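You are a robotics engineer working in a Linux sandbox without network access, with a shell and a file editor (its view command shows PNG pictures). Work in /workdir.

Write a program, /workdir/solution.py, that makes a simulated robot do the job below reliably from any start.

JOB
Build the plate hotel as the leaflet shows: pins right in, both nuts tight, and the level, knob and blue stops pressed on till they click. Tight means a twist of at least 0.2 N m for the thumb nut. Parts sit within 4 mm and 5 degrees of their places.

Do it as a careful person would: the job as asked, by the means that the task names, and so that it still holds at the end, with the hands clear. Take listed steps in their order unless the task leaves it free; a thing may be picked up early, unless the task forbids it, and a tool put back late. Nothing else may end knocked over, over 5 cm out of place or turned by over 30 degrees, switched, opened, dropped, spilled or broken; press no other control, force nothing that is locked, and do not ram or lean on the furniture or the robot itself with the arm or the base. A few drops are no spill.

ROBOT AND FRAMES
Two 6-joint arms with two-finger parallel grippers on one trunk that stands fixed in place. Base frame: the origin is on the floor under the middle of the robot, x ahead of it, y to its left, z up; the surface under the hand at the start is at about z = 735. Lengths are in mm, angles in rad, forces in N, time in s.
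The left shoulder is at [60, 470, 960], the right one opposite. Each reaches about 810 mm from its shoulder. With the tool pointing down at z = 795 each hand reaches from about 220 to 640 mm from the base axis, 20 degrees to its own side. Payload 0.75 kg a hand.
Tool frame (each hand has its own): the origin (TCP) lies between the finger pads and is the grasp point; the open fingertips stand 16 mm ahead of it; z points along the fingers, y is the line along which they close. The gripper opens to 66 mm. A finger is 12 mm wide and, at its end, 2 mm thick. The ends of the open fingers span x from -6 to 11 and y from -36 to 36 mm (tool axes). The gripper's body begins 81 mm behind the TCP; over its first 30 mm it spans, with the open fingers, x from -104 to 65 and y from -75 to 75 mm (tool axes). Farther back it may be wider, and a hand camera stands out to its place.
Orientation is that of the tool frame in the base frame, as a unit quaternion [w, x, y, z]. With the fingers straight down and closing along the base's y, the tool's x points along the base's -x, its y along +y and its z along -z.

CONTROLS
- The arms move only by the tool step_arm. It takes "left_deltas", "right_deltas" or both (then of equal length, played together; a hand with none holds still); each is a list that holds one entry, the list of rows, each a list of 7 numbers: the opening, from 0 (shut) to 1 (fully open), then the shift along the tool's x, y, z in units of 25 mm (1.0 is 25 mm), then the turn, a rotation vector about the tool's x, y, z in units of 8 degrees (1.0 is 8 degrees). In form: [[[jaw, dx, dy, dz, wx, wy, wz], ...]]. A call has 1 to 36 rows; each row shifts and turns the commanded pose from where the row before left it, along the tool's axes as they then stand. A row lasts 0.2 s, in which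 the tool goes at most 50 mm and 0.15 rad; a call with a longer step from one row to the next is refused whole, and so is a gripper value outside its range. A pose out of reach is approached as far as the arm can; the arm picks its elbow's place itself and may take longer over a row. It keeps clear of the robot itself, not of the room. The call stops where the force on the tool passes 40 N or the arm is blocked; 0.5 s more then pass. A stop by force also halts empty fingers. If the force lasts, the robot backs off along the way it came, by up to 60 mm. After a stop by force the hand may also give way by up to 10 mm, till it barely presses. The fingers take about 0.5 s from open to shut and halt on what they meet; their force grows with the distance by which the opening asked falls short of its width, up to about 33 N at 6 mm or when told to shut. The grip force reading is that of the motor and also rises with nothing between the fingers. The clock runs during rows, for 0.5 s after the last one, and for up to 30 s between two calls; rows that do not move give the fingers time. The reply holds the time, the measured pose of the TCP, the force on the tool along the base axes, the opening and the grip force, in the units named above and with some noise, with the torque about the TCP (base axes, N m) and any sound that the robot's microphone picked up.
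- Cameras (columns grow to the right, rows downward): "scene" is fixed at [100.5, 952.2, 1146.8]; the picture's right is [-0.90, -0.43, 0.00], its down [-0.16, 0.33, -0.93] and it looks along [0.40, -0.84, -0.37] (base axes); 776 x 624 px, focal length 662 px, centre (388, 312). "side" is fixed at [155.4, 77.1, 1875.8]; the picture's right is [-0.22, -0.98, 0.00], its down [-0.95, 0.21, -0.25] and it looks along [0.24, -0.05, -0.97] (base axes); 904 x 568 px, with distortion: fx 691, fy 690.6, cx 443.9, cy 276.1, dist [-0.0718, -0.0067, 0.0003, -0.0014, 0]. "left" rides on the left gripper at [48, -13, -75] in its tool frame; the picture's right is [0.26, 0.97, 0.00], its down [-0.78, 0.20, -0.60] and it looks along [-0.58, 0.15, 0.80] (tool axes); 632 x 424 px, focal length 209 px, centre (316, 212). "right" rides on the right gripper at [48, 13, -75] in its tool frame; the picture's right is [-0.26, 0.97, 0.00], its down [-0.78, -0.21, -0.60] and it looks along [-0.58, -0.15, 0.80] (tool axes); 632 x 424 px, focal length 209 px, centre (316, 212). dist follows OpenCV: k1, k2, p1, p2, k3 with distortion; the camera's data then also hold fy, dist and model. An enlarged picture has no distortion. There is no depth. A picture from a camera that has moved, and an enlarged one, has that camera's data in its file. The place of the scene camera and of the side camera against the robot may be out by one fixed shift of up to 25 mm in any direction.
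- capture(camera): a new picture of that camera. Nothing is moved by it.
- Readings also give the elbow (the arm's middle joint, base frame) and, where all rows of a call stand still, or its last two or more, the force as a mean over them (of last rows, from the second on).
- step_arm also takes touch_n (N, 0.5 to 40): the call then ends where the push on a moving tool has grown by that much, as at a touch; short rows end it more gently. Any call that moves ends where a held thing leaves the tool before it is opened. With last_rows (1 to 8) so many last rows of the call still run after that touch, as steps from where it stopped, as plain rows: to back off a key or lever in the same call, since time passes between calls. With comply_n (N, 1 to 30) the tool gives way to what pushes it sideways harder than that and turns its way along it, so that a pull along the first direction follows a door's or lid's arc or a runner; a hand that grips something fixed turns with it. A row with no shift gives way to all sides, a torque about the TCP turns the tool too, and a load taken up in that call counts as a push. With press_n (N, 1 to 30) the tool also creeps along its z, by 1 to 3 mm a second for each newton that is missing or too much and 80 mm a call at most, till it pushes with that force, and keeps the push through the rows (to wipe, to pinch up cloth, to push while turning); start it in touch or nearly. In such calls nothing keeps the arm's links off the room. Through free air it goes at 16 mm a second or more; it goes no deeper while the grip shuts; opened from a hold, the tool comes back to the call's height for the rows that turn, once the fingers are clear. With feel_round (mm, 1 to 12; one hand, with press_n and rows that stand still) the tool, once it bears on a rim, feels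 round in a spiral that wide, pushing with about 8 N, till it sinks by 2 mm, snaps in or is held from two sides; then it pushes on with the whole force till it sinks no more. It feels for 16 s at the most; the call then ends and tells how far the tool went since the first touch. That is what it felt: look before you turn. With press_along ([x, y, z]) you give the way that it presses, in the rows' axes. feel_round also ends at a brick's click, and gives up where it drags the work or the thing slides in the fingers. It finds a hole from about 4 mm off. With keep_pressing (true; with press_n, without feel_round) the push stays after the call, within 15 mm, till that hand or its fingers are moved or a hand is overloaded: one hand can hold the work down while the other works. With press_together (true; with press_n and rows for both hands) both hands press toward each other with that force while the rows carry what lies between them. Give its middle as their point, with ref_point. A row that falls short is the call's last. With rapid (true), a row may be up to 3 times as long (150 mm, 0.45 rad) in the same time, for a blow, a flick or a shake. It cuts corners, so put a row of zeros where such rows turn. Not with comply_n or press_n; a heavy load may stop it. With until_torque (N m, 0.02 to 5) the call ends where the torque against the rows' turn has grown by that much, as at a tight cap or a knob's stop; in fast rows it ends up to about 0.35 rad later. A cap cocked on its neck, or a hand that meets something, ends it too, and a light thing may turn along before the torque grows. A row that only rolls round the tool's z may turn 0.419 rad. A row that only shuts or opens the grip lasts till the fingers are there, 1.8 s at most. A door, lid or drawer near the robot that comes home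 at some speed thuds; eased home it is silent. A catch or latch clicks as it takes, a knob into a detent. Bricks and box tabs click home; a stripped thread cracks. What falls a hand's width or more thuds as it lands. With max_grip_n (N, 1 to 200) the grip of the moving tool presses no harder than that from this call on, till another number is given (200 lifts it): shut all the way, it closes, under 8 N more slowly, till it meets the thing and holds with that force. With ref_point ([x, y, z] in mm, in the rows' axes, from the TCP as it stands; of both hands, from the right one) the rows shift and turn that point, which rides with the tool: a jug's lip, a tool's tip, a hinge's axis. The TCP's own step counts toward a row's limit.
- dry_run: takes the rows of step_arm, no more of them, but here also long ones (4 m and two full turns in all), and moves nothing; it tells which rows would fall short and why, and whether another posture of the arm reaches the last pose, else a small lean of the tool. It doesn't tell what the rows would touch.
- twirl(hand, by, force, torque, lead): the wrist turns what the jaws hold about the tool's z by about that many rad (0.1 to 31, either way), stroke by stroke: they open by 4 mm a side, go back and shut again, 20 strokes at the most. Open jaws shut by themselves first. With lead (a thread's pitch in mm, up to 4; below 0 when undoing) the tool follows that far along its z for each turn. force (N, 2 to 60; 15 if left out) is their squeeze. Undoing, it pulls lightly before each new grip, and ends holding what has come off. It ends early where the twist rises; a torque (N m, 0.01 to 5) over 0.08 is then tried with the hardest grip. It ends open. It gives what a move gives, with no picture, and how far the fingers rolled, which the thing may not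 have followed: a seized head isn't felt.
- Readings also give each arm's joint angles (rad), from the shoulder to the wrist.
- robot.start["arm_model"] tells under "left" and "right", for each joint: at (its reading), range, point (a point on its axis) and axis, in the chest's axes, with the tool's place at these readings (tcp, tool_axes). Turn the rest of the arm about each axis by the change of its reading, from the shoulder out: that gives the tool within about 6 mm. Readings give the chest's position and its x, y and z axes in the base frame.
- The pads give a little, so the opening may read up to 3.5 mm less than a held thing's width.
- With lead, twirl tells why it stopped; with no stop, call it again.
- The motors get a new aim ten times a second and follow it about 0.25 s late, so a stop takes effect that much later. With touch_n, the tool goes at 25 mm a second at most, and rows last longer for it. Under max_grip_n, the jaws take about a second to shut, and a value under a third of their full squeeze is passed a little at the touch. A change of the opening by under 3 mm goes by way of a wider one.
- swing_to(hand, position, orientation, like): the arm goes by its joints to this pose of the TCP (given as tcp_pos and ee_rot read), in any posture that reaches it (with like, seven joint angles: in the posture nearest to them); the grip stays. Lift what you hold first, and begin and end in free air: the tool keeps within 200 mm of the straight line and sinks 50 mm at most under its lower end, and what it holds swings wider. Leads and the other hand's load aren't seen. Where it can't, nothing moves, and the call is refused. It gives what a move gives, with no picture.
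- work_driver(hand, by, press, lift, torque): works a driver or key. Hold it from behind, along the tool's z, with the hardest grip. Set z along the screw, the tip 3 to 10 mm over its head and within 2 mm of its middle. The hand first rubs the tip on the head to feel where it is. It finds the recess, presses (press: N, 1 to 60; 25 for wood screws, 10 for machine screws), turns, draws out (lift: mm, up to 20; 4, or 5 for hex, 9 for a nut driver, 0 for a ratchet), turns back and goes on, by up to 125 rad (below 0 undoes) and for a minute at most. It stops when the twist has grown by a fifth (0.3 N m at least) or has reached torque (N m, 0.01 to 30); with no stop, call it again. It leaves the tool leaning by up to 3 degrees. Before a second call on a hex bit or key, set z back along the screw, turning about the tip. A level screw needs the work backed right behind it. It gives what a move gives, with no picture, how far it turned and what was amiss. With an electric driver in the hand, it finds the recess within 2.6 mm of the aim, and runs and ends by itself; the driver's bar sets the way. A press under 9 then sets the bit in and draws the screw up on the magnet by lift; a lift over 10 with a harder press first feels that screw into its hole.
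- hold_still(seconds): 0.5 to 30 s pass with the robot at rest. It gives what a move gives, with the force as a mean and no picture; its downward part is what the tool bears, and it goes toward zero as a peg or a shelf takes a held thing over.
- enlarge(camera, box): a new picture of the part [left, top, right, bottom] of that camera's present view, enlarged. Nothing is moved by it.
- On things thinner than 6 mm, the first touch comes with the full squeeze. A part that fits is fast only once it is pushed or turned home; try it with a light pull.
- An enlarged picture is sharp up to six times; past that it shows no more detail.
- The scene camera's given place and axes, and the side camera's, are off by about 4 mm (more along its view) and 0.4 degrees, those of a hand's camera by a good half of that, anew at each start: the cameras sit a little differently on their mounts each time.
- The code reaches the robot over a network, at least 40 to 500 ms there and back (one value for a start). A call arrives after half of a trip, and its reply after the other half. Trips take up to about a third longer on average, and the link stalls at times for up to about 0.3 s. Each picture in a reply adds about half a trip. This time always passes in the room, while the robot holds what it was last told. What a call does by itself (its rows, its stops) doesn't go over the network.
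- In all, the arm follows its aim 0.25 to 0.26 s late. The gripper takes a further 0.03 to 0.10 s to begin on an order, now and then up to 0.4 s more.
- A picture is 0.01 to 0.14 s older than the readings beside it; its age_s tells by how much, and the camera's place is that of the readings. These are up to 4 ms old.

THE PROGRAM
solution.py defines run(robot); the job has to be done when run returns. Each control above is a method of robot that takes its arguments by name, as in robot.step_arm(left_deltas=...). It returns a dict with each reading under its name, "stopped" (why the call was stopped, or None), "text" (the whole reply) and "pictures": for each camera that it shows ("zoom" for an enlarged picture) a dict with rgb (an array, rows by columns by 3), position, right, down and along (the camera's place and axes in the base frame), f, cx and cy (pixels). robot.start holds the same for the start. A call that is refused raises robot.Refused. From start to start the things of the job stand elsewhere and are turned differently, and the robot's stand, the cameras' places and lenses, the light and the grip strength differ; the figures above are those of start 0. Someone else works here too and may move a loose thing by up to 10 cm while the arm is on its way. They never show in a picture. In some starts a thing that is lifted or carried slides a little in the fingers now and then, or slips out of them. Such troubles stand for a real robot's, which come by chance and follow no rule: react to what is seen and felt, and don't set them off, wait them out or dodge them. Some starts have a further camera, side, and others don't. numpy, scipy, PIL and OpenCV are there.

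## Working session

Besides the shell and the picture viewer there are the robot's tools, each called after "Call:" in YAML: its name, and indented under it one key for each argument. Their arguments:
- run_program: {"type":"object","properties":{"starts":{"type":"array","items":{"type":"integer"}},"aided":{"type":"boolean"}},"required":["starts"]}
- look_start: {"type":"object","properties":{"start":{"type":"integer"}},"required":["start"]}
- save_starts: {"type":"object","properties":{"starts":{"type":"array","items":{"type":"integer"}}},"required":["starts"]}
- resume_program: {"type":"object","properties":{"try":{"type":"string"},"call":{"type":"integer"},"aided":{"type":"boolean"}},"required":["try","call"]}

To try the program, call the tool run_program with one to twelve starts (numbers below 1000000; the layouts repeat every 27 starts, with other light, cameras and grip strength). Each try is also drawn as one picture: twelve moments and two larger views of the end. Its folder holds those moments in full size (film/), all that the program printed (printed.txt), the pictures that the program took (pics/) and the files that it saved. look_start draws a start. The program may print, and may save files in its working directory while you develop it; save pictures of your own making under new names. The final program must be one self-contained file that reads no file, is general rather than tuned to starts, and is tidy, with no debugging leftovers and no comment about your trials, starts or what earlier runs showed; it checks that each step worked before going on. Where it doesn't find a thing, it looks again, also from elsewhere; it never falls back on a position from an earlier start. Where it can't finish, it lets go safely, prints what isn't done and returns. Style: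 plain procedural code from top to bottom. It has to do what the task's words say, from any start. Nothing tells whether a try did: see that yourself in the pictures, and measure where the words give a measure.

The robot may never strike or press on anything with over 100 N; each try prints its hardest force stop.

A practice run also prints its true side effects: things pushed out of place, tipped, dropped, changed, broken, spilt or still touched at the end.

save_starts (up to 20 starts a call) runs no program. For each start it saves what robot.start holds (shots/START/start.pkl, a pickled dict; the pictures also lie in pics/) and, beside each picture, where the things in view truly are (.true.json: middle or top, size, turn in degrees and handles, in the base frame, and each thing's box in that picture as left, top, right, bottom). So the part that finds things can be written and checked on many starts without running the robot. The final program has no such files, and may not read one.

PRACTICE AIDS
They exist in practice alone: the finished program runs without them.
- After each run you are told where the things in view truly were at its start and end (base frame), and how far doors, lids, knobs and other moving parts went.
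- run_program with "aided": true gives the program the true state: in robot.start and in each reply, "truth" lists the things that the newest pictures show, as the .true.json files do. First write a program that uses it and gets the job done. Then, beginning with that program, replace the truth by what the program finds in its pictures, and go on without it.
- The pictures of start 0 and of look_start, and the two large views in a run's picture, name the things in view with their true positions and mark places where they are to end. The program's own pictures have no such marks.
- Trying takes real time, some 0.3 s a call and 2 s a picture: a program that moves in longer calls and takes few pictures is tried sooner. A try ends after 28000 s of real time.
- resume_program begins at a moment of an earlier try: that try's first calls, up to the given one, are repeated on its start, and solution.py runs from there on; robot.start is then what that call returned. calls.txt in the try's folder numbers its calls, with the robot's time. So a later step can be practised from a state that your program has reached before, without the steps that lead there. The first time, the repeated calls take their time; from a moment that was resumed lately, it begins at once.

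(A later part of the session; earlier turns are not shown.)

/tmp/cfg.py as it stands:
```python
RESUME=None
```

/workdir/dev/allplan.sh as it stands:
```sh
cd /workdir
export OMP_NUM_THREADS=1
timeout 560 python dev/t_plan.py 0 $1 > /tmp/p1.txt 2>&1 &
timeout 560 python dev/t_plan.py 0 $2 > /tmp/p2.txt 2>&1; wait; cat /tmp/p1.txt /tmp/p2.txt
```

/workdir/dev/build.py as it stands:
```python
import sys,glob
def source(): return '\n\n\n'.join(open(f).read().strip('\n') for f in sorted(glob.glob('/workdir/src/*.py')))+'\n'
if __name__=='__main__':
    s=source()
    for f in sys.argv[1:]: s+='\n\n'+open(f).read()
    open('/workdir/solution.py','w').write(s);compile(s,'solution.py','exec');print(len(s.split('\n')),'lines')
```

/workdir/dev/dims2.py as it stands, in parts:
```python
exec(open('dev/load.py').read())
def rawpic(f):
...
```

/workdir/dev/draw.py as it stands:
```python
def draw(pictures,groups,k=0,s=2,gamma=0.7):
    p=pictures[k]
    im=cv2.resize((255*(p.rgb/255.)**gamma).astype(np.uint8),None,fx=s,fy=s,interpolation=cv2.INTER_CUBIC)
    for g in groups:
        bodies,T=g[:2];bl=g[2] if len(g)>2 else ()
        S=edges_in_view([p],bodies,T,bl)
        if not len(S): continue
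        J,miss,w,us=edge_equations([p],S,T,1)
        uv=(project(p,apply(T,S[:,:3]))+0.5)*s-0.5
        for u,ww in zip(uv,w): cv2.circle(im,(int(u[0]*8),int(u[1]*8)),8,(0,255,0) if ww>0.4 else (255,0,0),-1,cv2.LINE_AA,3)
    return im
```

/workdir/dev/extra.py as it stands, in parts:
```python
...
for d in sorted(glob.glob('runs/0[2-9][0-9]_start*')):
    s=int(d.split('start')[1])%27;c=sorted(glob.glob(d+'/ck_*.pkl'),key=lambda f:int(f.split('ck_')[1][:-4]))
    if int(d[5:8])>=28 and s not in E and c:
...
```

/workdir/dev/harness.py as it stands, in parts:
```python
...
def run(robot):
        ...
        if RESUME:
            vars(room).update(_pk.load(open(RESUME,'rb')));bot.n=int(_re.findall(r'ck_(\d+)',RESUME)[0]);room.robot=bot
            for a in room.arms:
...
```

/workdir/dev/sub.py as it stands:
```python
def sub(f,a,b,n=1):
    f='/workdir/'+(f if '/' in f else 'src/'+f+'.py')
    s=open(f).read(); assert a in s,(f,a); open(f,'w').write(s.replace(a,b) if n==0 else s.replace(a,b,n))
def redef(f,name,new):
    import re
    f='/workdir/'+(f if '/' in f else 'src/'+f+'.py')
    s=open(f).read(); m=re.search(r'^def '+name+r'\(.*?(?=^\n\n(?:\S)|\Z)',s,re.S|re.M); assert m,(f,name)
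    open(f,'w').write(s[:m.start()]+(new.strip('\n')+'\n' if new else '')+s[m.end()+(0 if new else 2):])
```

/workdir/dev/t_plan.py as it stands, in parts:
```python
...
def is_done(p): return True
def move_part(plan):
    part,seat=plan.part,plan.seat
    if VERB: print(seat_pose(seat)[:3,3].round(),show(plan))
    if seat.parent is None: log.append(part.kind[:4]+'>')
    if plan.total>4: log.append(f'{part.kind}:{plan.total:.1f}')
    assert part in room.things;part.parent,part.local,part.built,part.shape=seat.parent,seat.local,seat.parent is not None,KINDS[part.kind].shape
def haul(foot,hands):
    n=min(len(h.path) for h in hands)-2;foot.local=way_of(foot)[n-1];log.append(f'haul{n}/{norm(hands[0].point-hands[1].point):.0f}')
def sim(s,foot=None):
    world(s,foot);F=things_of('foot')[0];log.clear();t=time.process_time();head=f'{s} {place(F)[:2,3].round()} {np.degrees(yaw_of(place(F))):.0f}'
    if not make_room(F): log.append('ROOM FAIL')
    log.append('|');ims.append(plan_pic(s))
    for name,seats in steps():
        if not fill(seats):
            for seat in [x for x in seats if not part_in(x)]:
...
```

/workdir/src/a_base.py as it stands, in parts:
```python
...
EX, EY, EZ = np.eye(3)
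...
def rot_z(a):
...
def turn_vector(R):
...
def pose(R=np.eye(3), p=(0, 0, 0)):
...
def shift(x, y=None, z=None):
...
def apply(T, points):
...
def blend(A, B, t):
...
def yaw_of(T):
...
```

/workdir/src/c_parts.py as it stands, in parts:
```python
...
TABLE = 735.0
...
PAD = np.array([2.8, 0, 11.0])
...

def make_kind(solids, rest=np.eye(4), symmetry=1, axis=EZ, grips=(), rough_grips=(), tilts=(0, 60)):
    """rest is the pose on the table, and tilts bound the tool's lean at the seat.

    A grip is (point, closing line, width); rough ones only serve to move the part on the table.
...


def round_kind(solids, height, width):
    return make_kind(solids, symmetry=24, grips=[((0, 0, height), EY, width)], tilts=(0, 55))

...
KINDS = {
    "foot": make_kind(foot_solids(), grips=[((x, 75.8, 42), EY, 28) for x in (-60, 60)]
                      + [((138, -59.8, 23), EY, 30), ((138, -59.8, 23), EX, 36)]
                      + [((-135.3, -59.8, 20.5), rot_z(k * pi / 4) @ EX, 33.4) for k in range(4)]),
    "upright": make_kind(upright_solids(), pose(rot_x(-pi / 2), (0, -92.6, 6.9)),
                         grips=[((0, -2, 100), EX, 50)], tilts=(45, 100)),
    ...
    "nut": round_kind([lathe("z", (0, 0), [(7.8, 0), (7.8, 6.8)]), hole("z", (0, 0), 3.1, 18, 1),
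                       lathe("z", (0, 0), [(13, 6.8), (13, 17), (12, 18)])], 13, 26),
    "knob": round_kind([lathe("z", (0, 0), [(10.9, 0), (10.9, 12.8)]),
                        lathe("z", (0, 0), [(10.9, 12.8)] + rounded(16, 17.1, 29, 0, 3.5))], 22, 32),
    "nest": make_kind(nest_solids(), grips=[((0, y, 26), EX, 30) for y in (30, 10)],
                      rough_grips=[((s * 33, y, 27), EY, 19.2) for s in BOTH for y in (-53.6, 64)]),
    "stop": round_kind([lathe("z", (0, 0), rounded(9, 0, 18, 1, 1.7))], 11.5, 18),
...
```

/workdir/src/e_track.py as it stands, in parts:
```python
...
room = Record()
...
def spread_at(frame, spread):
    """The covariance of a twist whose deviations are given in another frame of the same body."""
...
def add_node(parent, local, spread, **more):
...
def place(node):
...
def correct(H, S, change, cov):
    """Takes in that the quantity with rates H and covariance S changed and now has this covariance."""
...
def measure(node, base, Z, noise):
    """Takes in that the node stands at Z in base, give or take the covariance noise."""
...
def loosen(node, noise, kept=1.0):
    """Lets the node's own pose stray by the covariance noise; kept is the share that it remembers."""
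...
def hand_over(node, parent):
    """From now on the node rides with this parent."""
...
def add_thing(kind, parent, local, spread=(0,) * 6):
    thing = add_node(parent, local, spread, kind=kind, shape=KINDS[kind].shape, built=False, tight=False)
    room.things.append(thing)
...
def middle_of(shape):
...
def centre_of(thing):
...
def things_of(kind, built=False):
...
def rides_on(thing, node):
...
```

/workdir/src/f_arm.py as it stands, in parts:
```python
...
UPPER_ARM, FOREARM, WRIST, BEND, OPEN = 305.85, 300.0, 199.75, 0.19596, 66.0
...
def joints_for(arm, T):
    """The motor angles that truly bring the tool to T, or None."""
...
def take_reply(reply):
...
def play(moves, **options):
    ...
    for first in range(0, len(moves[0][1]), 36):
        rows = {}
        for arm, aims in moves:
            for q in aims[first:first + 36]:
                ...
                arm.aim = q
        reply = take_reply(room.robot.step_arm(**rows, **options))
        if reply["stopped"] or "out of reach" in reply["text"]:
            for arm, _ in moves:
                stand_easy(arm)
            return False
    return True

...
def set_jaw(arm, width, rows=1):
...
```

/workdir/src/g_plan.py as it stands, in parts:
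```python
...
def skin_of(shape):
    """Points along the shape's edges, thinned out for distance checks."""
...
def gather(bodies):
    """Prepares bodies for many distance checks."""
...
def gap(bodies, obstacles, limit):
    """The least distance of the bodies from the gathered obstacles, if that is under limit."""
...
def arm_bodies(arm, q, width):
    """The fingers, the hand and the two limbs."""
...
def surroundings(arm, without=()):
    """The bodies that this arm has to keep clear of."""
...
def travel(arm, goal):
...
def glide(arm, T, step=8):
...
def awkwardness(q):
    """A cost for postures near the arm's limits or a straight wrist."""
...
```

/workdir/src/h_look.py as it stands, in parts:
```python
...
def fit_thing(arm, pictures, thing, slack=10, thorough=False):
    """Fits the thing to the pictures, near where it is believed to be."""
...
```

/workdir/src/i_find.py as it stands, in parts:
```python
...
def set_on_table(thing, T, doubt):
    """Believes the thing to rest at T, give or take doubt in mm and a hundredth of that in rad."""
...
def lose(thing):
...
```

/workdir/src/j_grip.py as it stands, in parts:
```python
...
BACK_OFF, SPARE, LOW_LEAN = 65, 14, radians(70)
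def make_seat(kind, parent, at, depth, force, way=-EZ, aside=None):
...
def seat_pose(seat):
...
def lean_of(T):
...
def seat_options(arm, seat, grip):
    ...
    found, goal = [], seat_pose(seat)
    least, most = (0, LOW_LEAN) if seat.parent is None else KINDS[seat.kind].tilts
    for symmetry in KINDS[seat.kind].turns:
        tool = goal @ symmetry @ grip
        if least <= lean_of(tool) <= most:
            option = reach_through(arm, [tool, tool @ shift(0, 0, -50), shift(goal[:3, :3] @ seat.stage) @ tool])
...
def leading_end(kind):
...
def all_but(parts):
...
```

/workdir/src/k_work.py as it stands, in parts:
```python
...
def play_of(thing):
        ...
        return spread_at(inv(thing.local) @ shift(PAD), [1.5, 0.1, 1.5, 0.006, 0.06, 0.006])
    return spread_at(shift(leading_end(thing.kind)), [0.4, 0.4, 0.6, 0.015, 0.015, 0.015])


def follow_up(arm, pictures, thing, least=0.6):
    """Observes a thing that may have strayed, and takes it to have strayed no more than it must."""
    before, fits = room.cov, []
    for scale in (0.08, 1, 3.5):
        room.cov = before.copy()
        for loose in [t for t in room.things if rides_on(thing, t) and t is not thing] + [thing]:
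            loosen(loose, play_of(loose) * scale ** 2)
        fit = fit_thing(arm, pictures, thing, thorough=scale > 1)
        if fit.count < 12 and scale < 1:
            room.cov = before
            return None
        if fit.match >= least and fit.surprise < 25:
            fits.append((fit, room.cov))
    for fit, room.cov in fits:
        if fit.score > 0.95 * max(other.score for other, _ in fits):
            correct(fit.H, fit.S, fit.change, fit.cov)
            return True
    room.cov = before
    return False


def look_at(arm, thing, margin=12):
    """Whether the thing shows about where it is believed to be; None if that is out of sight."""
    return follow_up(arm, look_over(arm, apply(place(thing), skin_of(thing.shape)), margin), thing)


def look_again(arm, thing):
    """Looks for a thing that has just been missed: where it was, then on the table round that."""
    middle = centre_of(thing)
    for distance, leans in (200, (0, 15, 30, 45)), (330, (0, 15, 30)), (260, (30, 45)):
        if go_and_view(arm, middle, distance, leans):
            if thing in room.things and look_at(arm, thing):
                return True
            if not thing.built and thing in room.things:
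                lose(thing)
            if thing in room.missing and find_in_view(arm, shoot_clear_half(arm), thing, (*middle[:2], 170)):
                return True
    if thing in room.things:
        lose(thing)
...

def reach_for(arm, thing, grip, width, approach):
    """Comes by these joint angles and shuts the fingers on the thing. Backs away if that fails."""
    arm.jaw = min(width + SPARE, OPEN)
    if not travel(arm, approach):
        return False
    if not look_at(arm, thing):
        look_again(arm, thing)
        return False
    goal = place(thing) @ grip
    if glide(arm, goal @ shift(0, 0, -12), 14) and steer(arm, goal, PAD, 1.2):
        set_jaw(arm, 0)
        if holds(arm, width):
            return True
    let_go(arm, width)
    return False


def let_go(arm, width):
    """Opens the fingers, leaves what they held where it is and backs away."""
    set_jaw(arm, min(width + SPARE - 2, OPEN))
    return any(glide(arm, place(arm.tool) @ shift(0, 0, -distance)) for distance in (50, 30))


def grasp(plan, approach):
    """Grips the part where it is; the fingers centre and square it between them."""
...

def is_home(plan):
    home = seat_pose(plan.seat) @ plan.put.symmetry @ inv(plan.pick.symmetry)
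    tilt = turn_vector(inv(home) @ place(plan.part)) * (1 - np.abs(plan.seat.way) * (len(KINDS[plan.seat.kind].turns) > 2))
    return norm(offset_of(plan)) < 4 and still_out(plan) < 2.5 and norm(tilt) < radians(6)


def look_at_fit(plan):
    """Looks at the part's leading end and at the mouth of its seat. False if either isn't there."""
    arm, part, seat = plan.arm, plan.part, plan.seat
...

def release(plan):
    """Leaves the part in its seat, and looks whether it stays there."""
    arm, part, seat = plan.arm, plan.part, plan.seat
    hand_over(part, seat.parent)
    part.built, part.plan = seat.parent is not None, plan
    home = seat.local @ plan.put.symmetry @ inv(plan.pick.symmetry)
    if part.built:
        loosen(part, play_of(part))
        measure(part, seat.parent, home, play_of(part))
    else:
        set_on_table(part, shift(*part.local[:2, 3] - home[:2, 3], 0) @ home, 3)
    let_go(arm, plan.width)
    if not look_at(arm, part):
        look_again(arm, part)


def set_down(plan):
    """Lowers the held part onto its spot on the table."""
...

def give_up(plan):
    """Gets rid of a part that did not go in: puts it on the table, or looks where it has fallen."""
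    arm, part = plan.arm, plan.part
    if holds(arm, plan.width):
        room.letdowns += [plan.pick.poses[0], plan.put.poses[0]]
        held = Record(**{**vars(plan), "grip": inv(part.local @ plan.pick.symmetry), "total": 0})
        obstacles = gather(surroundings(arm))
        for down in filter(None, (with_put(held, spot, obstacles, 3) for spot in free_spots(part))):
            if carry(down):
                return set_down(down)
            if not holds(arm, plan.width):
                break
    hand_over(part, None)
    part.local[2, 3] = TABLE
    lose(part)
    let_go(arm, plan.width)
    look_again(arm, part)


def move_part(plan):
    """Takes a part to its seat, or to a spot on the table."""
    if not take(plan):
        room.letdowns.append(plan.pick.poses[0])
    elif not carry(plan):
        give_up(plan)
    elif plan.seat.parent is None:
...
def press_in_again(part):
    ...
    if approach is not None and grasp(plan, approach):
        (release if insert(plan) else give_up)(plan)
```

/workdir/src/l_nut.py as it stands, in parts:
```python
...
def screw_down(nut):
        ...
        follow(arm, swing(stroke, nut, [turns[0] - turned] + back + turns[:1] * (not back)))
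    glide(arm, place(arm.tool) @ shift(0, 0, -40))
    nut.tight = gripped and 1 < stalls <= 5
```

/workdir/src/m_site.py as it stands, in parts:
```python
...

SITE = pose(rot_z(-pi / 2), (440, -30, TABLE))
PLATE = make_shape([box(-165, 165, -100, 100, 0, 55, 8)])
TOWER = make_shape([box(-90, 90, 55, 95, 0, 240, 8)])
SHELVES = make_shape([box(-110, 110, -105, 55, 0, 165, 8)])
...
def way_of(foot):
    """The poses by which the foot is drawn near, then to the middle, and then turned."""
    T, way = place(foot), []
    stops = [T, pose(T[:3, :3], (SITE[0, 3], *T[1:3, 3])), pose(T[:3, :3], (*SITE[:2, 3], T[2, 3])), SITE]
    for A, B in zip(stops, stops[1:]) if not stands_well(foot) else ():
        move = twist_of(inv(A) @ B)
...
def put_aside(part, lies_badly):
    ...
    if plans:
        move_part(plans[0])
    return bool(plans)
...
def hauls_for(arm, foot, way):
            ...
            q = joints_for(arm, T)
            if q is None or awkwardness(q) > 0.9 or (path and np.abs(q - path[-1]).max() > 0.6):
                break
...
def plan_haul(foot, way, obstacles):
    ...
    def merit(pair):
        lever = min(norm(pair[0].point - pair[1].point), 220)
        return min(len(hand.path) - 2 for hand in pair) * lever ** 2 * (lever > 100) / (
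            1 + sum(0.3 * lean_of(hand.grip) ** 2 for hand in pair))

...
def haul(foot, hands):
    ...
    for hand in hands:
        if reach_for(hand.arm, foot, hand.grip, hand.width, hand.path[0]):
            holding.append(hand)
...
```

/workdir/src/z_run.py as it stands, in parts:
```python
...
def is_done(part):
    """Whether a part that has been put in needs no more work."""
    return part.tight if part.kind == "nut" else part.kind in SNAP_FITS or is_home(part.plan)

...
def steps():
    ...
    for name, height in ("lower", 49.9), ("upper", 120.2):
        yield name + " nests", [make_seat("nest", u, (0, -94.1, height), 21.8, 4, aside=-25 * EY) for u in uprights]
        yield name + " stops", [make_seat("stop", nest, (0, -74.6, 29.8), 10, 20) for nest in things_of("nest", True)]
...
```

View /workdir/v/a.png

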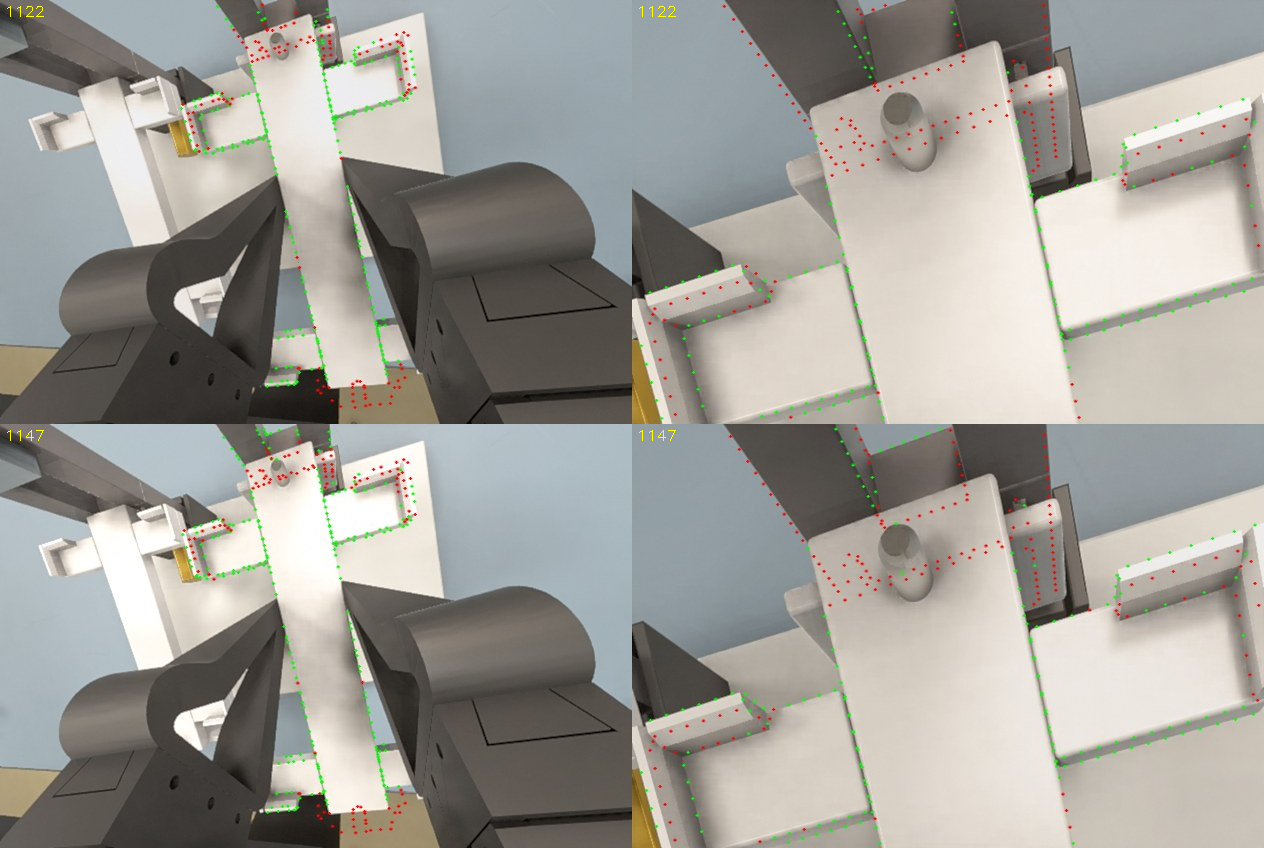

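```bash
cd /workdir; cat dev/load.py; grep -n "def loadck" -A12 dev/dims2.py; cat > /tmp/m.py <<'E'
exec(open('dev/load.py').read())
import glob,re
for d in sorted(glob.glob('runs/030_*')+glob.glob('runs/028_*')):
    f=max(glob.glob(d+'/ck_*.pkl'),key=lambda f:int(re.findall(r'ck_(\d+)',f)[0]))
    vars(room).update(pickle.load(open(f,'rb')));out=[]
    for t in room.things:
        if t.built and t.kind in('nest','upright','post','target','bar','pin'):
            p=t.plan;home=p.seat.local@p.put.symmetry@inv(p.pick.symmetry);D=inv(home)@t.local;m=middle_of(t.shape)
            out.append(f"{t.kind[:2]} "+','.join(f'{v:.0f}' for v in apply(D,m)-m)+'/'+','.join(f'{v:.0f}' for v in np.degrees(turn_vector(D))))
    print(d[5:],' | '.join(sorted(out)).replace('-0','0'))
E
python /tmp/m.py
```

```text
import sys,glob,pickle,time,json,os
sys.path.insert(0,'/workdir/dev')
for _f in sorted(glob.glob('/workdir/src/*.py')): exec(compile(open(_f).read(),_f,'exec'))
exec(open('/workdir/dev/draw.py').read())
from mont import mont
np.set_printoptions(precision=2,suppress=True,linewidth=200)
4:def loadck(f):
5-    vars(room).update(pickle.load(open('runs/'+f,'rb')))
6-def vis(shape,p,T,bl):
7-    eye=inv(T)[:3,3];S=facing_edges(shape,eye);X=apply(T,S[:,:3])
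8-    own=sight_blocked(shape,eye,S[:,:3])
9-    keep=in_picture(p,X)&~(own&(S[:,12:13]!=np.arange(own.shape[1]))).any(1)&unhidden(X,bl)
10-    return S,keep
11-def refine(m,D,obs,fixed=(),iters=(4,3,2,2,1.5,1.5,1,1,1),sd=1.5,ps=(3,3,3,.02,.02,.02)):
12-    D=dict(D);D0=dict(D);keys=[k for k in D if k not in fixed]
13-    O=[[o[0],o[1],o[1],o[2] if len(o)>2 else ()] for o in obs]
14-    for w0 in iters:
15-        s0=make_shape(m(Record(**D)));sk=[]
16-        for k in keys:
028_start5 ba 0,0,0/-1,0,0 | ne 0,0,-1/1,0,0 | ne 0,0,-1/1,0,0 | ne 0,0,-2/2,0,0 | ne 1,0,-1/1,0,1 | pi 0,0,-1/1,-2,0 | pi 0,0,-2/1,0,0 | po -1,1,1/-2,-2,0 | ta 1,-1,0/2,1,0 | up 0,-1,-1/1,0,0 | up 0,0,0/0,0,-1
028_start7 ba 0,0,0/0,0,0 | ne 0,0,-2/2,0,0 | ne 0,0,-1/1,-1,0 | ne 0,0,-2/2,0,0 | ne 1,0,0/1,1,0 | pi 0,0,-1/2,-1,-1 | pi 0,0,-2/3,-2,0 | po 0,0,1/0,0,0 | ta -1,0,-1/0,-1,0 | up 0,-1,-1/1,0,0 | up 1,-1,0/1,0,-1
030_start0 ba 0,-1,0/0,0,-1 | ne 0,0,-1/1,0,0 | pi 0,0,-1/2,2,0 | pi 0,-1,-2/3,8,0 | up 0,1,-1/0,0,0 | up 0,1,0/0,0,0
030_start11 ba 0,0,0/-1,0,0 | ne 0,0,-1/1,0,0 | ne 0,0,-2/2,0,0 | pi 0,0,-2/2,0,0 | pi 0,-1,-2/4,7,0 | up 0,0,0/0,0,-1 | up 0,0,-1/0,0,0
030_start12 ba -1,-1,0/0,0,0 | ne 0,0,-1/1,0,0 | ne 0,0,-1/1,0,0 | ne 1,0,-1/1,0,0 | ne 1,0,-1/1,0,1 | pi 0,0,-3/3,7,0 | pi 0,-1,-3/3,8,0 | po 0,0,2/0,-1,-1 | ta 0,0,1/0,-1,-1 | up 0,-1,-1/1,0,0 | up 1,-1,0/0,0,-1
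030_start15 ba 0,0,0/1,0,0 | ne 0,0,-2/2,0,0 | ne 0,0,0/1,0,0 | ne 0,0,-1/2,0,0 | pi 0,0,-1/2,1,0 | pi 0,0,-3/4,-2,0 | up 0,-1,-1/1,0,0 | up 0,1,0/0,0,0
030_start16 ba 0,0,0/0,0,0 | ne 0,0,0/1,0,0 | ne 0,0,1/1,1,0 | ne 0,1,-2/2,0,1 | ne 1,0,-1/2,0,1 | pi -1,-1,-1/2,-3,0 | pi -3,0,-4/3,-7,-1 | po -1,-1,0/1,-2,0 | ta -2,0,1/0,-2,0 | up 0,1,-2/1,0,0 | up 0,0,0/1,0,-1
030_start18 ba 0,1,-1/0,0,0 | ne 0,0,-1/1,0,0 | ne 0,0,0/1,0,0 | ne 0,0,-2/2,0,0 | pi 0,0,-3/3,8,0 | pi 0,-1,-2/2,2,0 | up -1,0,0/0,0,0 | up -2,-1,-1/1,0,3
030_start19 ba 0,0,0/0,0,0 | ne 0,0,-2/2,0,0 | ne 0,0,-2/2,0,0 | ne 1,0,-1/1,0,1 | pi 0,-1,-2/3,-3,0 | pi -1,0,-1/3,-3,-1 | up 0,-1,-1/0,0,0 | up 1,1,0/0,0,0
030_start20 ba 0,0,0/0,0,0 | ne 0,0,-2/2,0,0 | ne 0,0,-1/1,0,0 | pi -1,0,-1/1,-1,-1 | pi 0,0,-2/1,1,1 | up 0,1,0/0,0,0 | up 0,1,0/0,0,0
030_start21 ba 0,0,0/1,0,1 | ne -1,0,0/1,0,0 | ne 1,0,-2/2,0,1 | pi 0,0,-1/1,-1,-1 | pi 0,0,-2/1,1,1 | up 0,-1,0/0,0,-1 | up 1,1,1/0,0,-1
030_start24 ba -1,-1,0/0,0,0 | ne 0,1,-1/1,0,0 | ne -1,1,-1/1,0,0 | ne 0,1,-1/1,0,0 | pi 1,-1,-1/1,1,1 | pi 1,-1,-1/2,1,1 | up 0,0,0/0,0,0 | up 0,0,-1/0,0,0
030_start25 ba 0,0,0/0,0,0 | ne 0,0,-2/2,0,0 | ne 0,0,0/0,0,0 | ne 1,0,-1/1,0,0 | pi 0,0,-1/1,-1,-1 | pi 0,0,-1/2,1,0 | up 0,0,-2/1,0,0 | up 0,1,0/0,0,0
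030_start9 ba 0,0,0/1,0,0 | ne 0,0,-1/1,0,0 | ne 0,0,0/1,0,0 | ne 0,0,-1/2,0,0 | ne 1,0,0/1,0,1 | pi 0,0,-1/1,2,0 | pi 1,-1,-1/2,0,1 | up 0,-2,-3/1,0,0 | up 0,-1,-1/1,0,-1
```

```bash
cd /workdir; cp -r src /tmp/src_030; cat > /tmp/e.py <<'E'
exec(open('/workdir/dev/sub.py').read())
# signed tilts
sub('c_parts','''rough_grips=(), tilts=(0, 60)):
    """rest is the pose on the table, and tilts bound the tool's lean at the seat.
''','''rough_grips=(), tilts=(-60, 60)):
    """rest is the pose on the table; tilts bound the tool's lean at the seat, positive with the camera on top.
''')
sub('c_parts','''def round_kind(solids, height, width):
    return make_kind(solids, symmetry=24, grips=[((0, 0, height), EY, width)], tilts=(0, 55))''','''def round_kind(solids, height, width, tilts=(-55, 55)):
    return make_kind(solids, symmetry=24, grips=[((0, 0, height), EY, width)], tilts=tilts)''')
sub('c_parts','(12, 18)])], 13, 26),','(12, 18)])], 13, 26, (-48, 0)),')
sub('c_parts','29, 0, 3.5))], 22, 32),','29, 0, 3.5))], 22, 32, (-55, 0)),')
sub('c_parts','''for y in (30, 10)],
''','''for y in (30, 10)], tilts=(19, 42),
''')
sub('j_grip','(0, LOW_LEAN) if seat.parent is None','(-LOW_LEAN, LOW_LEAN) if seat.parent is None')
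sub('j_grip','if least <= lean_of(tool) <= most:','if least <= np.copysign(lean_of(tool), tool[2, 0]) <= most:')
sub('z_run','(0, -94.1, height)','(0, -93.1, height)')
# settled things
sub('e_track','''thing = add_node(parent, local, spread, kind=kind, shape=KINDS[kind].shape, built=False, tight=False)''','''thing = add_node(parent, local, spread, kind=kind, shape=KINDS[kind].shape, built=False, fast=False, home=None)''')
sub('k_work','''    return spread_at(shift(leading_end(thing.kind)), [0.4, 0.4, 0.6, 0.015, 0.015, 0.015])
''','''    spread = [0.3, 0.4, 0.2, 0.015, 0.008, 0.012] if thing.kind == "upright" else [0.4, 0.4, 0.6, 0.015, 0.015, 0.015]
    return spread_at(shift(leading_end(thing.kind)), spread)


def stray(thing, scale):
    """Lets the thing stray by so many times its play: from where it was, or about its home if it has one."""
    kept = 1
    if thing.built and thing.home is not None:
        kept = np.sqrt(max(1 - scale ** 2, 0))
        thing.local = blend(thing.home, thing.local, kept)
    loosen(thing, play_of(thing) * scale ** 2, kept)


def belief():
    return room.cov.copy(), [t.local for t in room.things]


def believe(state):
    room.cov = state[0].copy()
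    for thing, local in zip(room.things, state[1]):
        thing.local = local
''')
redef('k_work','follow_up','''def follow_up(arm, pictures, thing, least=0.6):
    """Observes a thing that may have strayed, and takes it to have strayed no more than it must."""
    before, fits = belief(), []
    for scale in (0.08, 1, 3.5):
        for loose in [t for t in room.things if rides_on(thing, t)]:
            stray(loose, scale)
        fit = fit_thing(arm, pictures, thing, thorough=scale > 1)
        fit.state = belief()
        believe(before)
        if fit.count < 12 and scale < 1:
            return None
        if fit.match >= least and fit.surprise < 25:
            fits.append(fit)
    for fit in fits:
        if fit.score + 4 > 0.96 * max(other.score for other in fits):
            believe(fit.state)
            correct(fit.H, fit.S, fit.change, fit.cov)
            return True
    return False


def lies_reversed(arm, pictures, thing):
    """Whether a thing on the table fits the pictures better end for end; if so, that is taken in."""
    if thing.parent is not None or thing.kind not in ("nest", "upright", "pin"):
        return False
    before, fits = belief(), []
    for angle in 0, pi:
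        T, middle = place(thing), shift(centre_of(thing))
        set_on_table(thing, middle @ pose(rot_z(angle)) @ inv(middle) @ T, 12)
        fits.append((fit_thing(arm, pictures, thing, thorough=True), belief()))
        believe(before)
    (straight, _), (fit, state) = fits
    if fit.match < 0.75 or fit.match < straight.match + 0.07:
        return False
    believe(state)
    correct(fit.H, fit.S, fit.change, fit.cov)
    return True
''')
redef('k_work','look_at','''def look_at(arm, thing, margin=12):
    """Whether the thing shows about where and how it is believed to be; None if that is out of sight."""
    pictures = look_over(arm, apply(place(thing), skin_of(thing.shape)), margin)
    return follow_up(arm, pictures, thing) and not lies_reversed(arm, pictures, thing)
''')
redef('k_work','reach_for','''def reach_for(arm, thing, grip, width, approach):
    """Comes by these joint angles and shuts the fingers on the thing. Backs away and looks if that fails."""
    arm.jaw = min(width + SPARE, OPEN)
    if not travel(arm, approach):
        return False
    if look_at(arm, thing):
        goal = place(thing) @ grip
        if glide(arm, goal @ shift(0, 0, -12), 14) and steer(arm, goal, PAD, 1.2):
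            set_jaw(arm, 0)
            if holds(arm, width):
                return True
        let_go(arm, width)
        if look_at(arm, thing):
            return False
    look_again(arm, thing)
    return False
''')
redef('k_work','let_go','''def let_go(arm, width):
    """Opens the fingers, leaves what they held where it is and backs away."""
    set_jaw(arm, min(width + SPARE - 2, OPEN))
    T = place(arm.tool)
    return any(glide(arm, shift(0, 0, up) @ T @ shift(0, 0, -back))
               for back, up in ((50, 0), (30, 0), (20, 20), (0, 25)))
''')
redef('k_work','is_home','''def is_home(plan):
    """Whether the part is right in and square; a long one must not be turned aside either."""
    kind, way = plan.seat.kind, plan.seat.way
    tilt = turn_vector(inv(seat_pose(plan.seat) @ plan.put.symmetry @ inv(plan.pick.symmetry)) @ place(plan.part))
    aside = {"nest": 2.3, "upright": 6, "bar": 6, "post": 6, "target": 6}.get(kind, 360)
    return (norm(offset_of(plan)) < 4 and still_out(plan) < 2.5
            and norm(np.cross(tilt, way)) < radians(6) and abs(tilt @ way) < radians(aside))
''')
redef('k_work','insert','''def can_go_on(plan):
    """Whether the part is still held, and so that the hand can bring it home."""
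    q = joints_for(plan.arm, tool_at(plan, 2 * plan.seat.way))
    return (holds(plan.arm, plan.width) and q is not None
            and gap(arm_bodies(plan.arm, q, plan.width)[2:4], all_but([plan.part]), 2) >= 2)


def insert(plan):
    """Brings the held part home from the stage, or from where it already is; else takes it back to the stage."""
    arm, seat, room.heard = plan.arm, plan.seat, ""
    for count, aside in enumerate(search_pattern(seat.way)):
        if can_go_on(plan) and (count or not has_entered(plan)):
            enter(plan, aside, count % 2 and len(KINDS[seat.kind].turns) == 24)
        if not can_go_on(plan):
            break
        if has_entered(plan) and push_home(plan):
            return True
    if holds(arm, plan.width):
        for step in seat.way * min(still_out(plan) - seat.depth - 8, 0), seat.stage + seat.way * (seat.depth + 8):
            glide(arm, shift(seat_pose(seat)[:3, :3] @ step) @ place(arm.tool))
    return False
''')
redef('k_work','release','''def release(plan):
    """Leaves the part in its seat, and looks whether it stays there."""
    arm, part, seat = plan.arm, plan.part, plan.seat
    hand_over(part, seat.parent)
    part.built, part.plan = seat.parent is not None, plan
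    home = seat.local @ plan.put.symmetry @ inv(plan.pick.symmetry)
    if part.built:
        part.home = None if part.kind == "nut" else home
        loosen(part, play_of(part))
        measure(part, seat.parent, home, play_of(part))
    else:
        set_on_table(part, shift(*part.local[:2, 3] - home[:2, 3], 0) @ home, 3)
    let_go(arm, plan.width)
    part.fast = part.kind in SNAP_FITS and has_snapped()
    if not look_at(arm, part):
        look_again(arm, part)
''')
redef('k_work','give_up','''def give_up(plan):
    """Gets rid of a part that did not go in: puts it on the table, or looks where it has fallen."""
    arm, part = plan.arm, plan.part
    if holds(arm, plan.width):
        room.letdowns += [plan.pick.poses[0], plan.put.poses[0]]
        held = Record(**{**vars(plan), "grip": inv(part.local @ plan.pick.symmetry), "total": 0})
        obstacles = gather(surroundings(arm))
        downs = filter(None, (with_put(held, spot, obstacles, 3) for spot in free_spots(part)))
        for down in itertools.islice(downs, 8):
            if holds(arm, plan.width) and carry(down):
                return set_down(down)
    places = plan.pick.poses[0][:3, 3], centre_of(part)
    hand_over(part, None)
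    lose(part)
    let_go(arm, plan.width)
    return any(look_again(arm, part, (*point[:2], TABLE)) for point in places)


def fit_in(plan):
    """Inserts the held part and lets go of it. One that slips there may have stayed in the seat."""
    if insert(plan) or not holds(plan.arm, plan.width):
        release(plan)
    else:
        give_up(plan)
''')
redef('k_work','move_part','''def move_part(plan):
    """Takes a part to its seat, or to a spot on the table."""
    if not take(plan):
        room.letdowns.append(plan.pick.poses[0])
    elif not carry(plan):
        give_up(plan)
    elif plan.seat.parent is None:
        set_down(plan)
    elif look_at_fit(plan) or look_at_fit(plan):
        fit_in(plan)
    else:
        give_up(plan)
        look_again(plan.arm, things_of("foot")[0])
''')
sub('k_work','''        (release if insert(plan) else give_up)(plan)''','''        fit_in(plan)''')
sub('k_work','''def look_again(arm, thing):
    """Looks for a thing that has just been missed: where it was, then on the table round that."""
    middle = centre_of(thing)
''','''def look_again(arm, thing, middle=None):
    """Looks for a thing that has just been missed: where it was, then on the table round that."""
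    middle = centre_of(thing) if middle is None else middle
''')
sub('l_nut','''    glide(arm, place(arm.tool) @ shift(0, 0, -40))
    nut.tight =''','''    let_go(arm, NUT_WIDTH)
    nut.fast =''')
sub('l_nut','awkwardness(q) > 0.9','awkwardness(q) > 0.7')
sub('z_run','''    return part.tight if part.kind == "nut" else part.kind in SNAP_FITS or is_home(part.plan)''','''    return part.fast if part.kind in ("nut", *SNAP_FITS) else is_home(part.plan)''')
sub('z_run','''        yield name + " nests", [make_seat("nest", u, (0, -93.1, height), 21.8, 4, aside=-25 * EY) for u in uprights]
        yield name + " stops", [make_seat("stop", nest, (0, -74.6, 29.8), 10, 20) for nest in things_of("nest", True)]
''','''        nests = [make_seat("nest", u, (0, -93.1, height), 21.8, 4, aside=-25 * EY) for u in uprights]
        yield name + " nests", nests
        yield name + " stops", [make_seat("stop", part_in(nest), (0, -74.6, 29.8), 10, 20) for nest in nests]
        yield name + " nests", nests
''')
# hauling
sub('m_site','''    stops = [T, pose(T[:3, :3], (SITE[0, 3], *T[1:3, 3])), pose(T[:3, :3], (*SITE[:2, 3], T[2, 3])), SITE]
''','''    beyond = SITE @ pose(rot_z(np.copysign(LAG, yaw_of(inv(T) @ SITE))))
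    stops = [T, pose(T[:3, :3], (SITE[0, 3], *T[1:3, 3])), pose(T[:3, :3], (*SITE[:2, 3], T[2, 3])), SITE, beyond]
''')
sub('m_site','''SITE = pose(rot_z(-pi / 2), (440, -30, TABLE))
''','''SITE = pose(rot_z(-pi / 2), (440, -30, TABLE))
LAG = 0.14
''')
sub('m_site','''and then turned."""''','''and then turned.

    The turn ends LAG beyond the site, since the soft arms trail by that much.
    """''')
sub('m_site','''        return min(len(hand.path) - 2 for hand in pair) * lever ** 2 * (lever > 100) / (
            1 + sum(0.3 * lean_of(hand.grip) ** 2 for hand in pair))''','''        shallow = sum(hand.point[2] < 22 for hand in pair)
        return min(len(hand.path) - 2 for hand in pair) * lever ** 2 * (lever > 100) / (
            1 + 3 * shallow + sum(0.3 * lean_of(hand.grip) ** 2 for hand in pair))''')
# refusals
sub('f_arm','''        rows = {}
        for arm, aims in moves:''','''        rows, before = {}, [arm.aim for arm in room.arms]
        for arm, aims in moves:''')
sub('f_arm','''        reply = take_reply(room.robot.step_arm(**rows, **options))
''','''        try:
            reply = take_reply(room.robot.step_arm(**rows, **options))
        except room.robot.Refused:
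            room.arms[0].aim, room.arms[1].aim = before
            return False
''')
E
python /tmp/e.py;  bash dev/allplan.sh "11 0 5 7 8 9 10 2 3 4 6 14 16" "15 19 20 12 13 17 18 21 22 23 24 25 26 28"
```

```text
11 [595. -73.] 1 nest> upri> bar> pin> haul12/157 haul12/241 haul4/241 haul2/241 haul2/241 haul2/241 haul2/241 haul2/241 haul2/241 haul2/241 haul2/241 haul2/241 haul2/241 haul2/241 haul2/241 haul2/241 haul2/241 haul2/241 haul2/241 haul2/241 haul2/241 haul2/241 haul2/241 haul2/241 haul2/241 haul2/241 haul2/241 haul2/241 haul2/241 haul2/241 haul2/241 haul2/241 haul2/241 haul2/241 haul2/241 haul2/241 haul2/241 haul2/241 haul2/241 haul2/241 haul2/241 ROOM FAIL | pin> pin> bar> nest:5.8 20s
0 [496.  23.] 0 nest> upri> bar> pin> pin> nut> haul12/239 haul9/241 | pin> pin> 14s
5 [455. -30.] -90 | pin> pin> 6s
7 [455. -30.] -90 | pin> pin> nest> 7s
8 [455. -30.] -90 | pin> pin> nest> post> 7s
9 [455. -30.] -90 | pin> pin> nest> 6s
10 [455. -30.] -90 nut> nut> | pin> pin> bar> post> 9s
2 [405. -80.] -90 nut> | pin> pin> bar> nut> nest> nest> nest> 11s
3 [455. -30.] -90 | pin> pin> bar> 7s
4 [455. -30.] -90 | pin> pin> post> 7s
6 [405.  20.] -90 | pin> nest> pin> bar> nest> 9s
14 [455. -80.] -90 nut> | pin> pin> nest> nest> 8s
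16 [405. -80.] -90 | pin> pin> bar> nest> nest> nest> 9s
15 [624. -98.] 172 nest> bar> pin> pin> stop> haul12/241 haul12/241 haul5/241 haul5/273 haul2/241 haul2/241 haul2/241 haul2/241 haul2/241 haul2/241 haul2/241 haul2/241 haul2/241 haul2/241 haul2/241 haul2/241 haul2/241 haul2/241 haul2/241 haul2/241 haul2/241 haul2/241 haul2/241 haul2/241 haul2/241 haul2/241 haul2/241 haul2/241 haul2/241 haul2/241 haul2/241 haul2/241 haul2/241 haul2/241 haul2/241 haul2/241 haul2/241 haul2/241 haul2/241 haul2/241 ROOM FAIL | pin> pin> bar> post> 20s
19 [469.   8.] 172 nest> upri> bar> pin> nut> stop> haul12/241 haul3/241 haul6/273 haul2/241 haul2/241 haul2/241 haul2/241 haul2/241 haul2/241 haul2/241 haul2/241 haul2/241 haul2/241 haul2/241 haul2/241 haul2/241 haul2/241 haul2/241 haul2/241 haul2/241 haul2/241 haul2/241 haul2/241 haul2/241 haul2/241 haul2/241 haul2/241 haul2/241 haul2/241 haul2/241 haul2/241 haul2/241 haul2/241 haul2/241 haul2/241 haul2/241 haul2/241 haul2/241 haul2/241 ROOM FAIL | pin> pin> nest> nest> 18s
20 [525. -15.] 92 nest> upri> bar> pin> pin> haul12/241 haul12/241 haul7/241 haul6/273 haul2/241 haul2/241 haul2/241 haul2/241 haul2/241 haul2/241 haul2/241 haul2/241 haul2/241 haul2/241 haul2/241 haul2/241 haul2/241 haul2/241 haul2/241 haul2/241 haul2/241 haul2/241 haul2/241 haul2/241 haul2/241 haul2/241 haul2/241 haul2/241 haul2/241 haul2/241 haul2/241 haul2/241 haul2/241 haul2/241 haul2/241 haul2/241 haul2/241 haul2/241 haul2/241 haul2/241 ROOM FAIL | pin> bar> 18s
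12 [455. -30.] -90 | pin> pin> 6s
13 [455. -30.] -90 nut> | pin> pin> nest> 7s
17 [455. -30.] -90 | pin> pin> bar> 7s
18 [405.  20.] -90 | pin> pin> bar> nest> nest> post> 9s
21 [405.  20.] -90 | pin> pin> stop> nest> nest> nest> nest> 10s
22 [455. -30.] -90 | pin> pin> bar> nest> 7s
23 [455. -30.] -90 | pin> pin> 6s
24 [405.  20.] -90 | pin> pin> bar> nest> 8s
25 [455. -30.] -90 | pin> pin> nest> nest> 7s
26 [405.  20.] -90 | pin> pin> bar> nest> nest> 9s
28 [405.  20.] -90 post> | pin> pin> bar> nest> nest> post:FAIL@[565. 180.],121 13s
```

```bash
cd /workdir; ls; wc -l src/*; cat dev/mk.sh; cat dev/allplan.sh; nproc; free -g
```

```text
data
dev
pics
runs
shots
solution.py
src
start0
v
   88 src/a_base.py
  133 src/b_shape.py
  124 src/c_parts.py
  157 src/d_fit.py
  114 src/e_track.py
  186 src/f_arm.py
  152 src/g_plan.py
  125 src/h_look.py
  211 src/i_find.py
  214 src/j_grip.py
  371 src/k_work.py
   76 src/l_nut.py
  138 src/m_site.py
   84 src/z_run.py
 2173 total
#!/bin/bash
# usage: dev/mk.sh [checkpoint.pkl] [extra python text]
cd /workdir
echo "RESUME=$( [ -n "$1" ] && echo "'/workdir/runs/$1'" || echo None )" > /tmp/cfg.py
echo "$2" >> /tmp/cfg.py
python dev/build.py dev/harness.py /tmp/cfg.py
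cd /workdir
export OMP_NUM_THREADS=1
timeout 560 python dev/t_plan.py 0 $1 > /tmp/p1.txt 2>&1 &
timeout 560 python dev/t_plan.py 0 $2 > /tmp/p2.txt 2>&1; wait; cat /tmp/p1.txt /tmp/p2.txt
2
               total        used        free      shared  buff/cache   available
Mem:               3           0           3           0           0           3
Swap:              0           0           0
```

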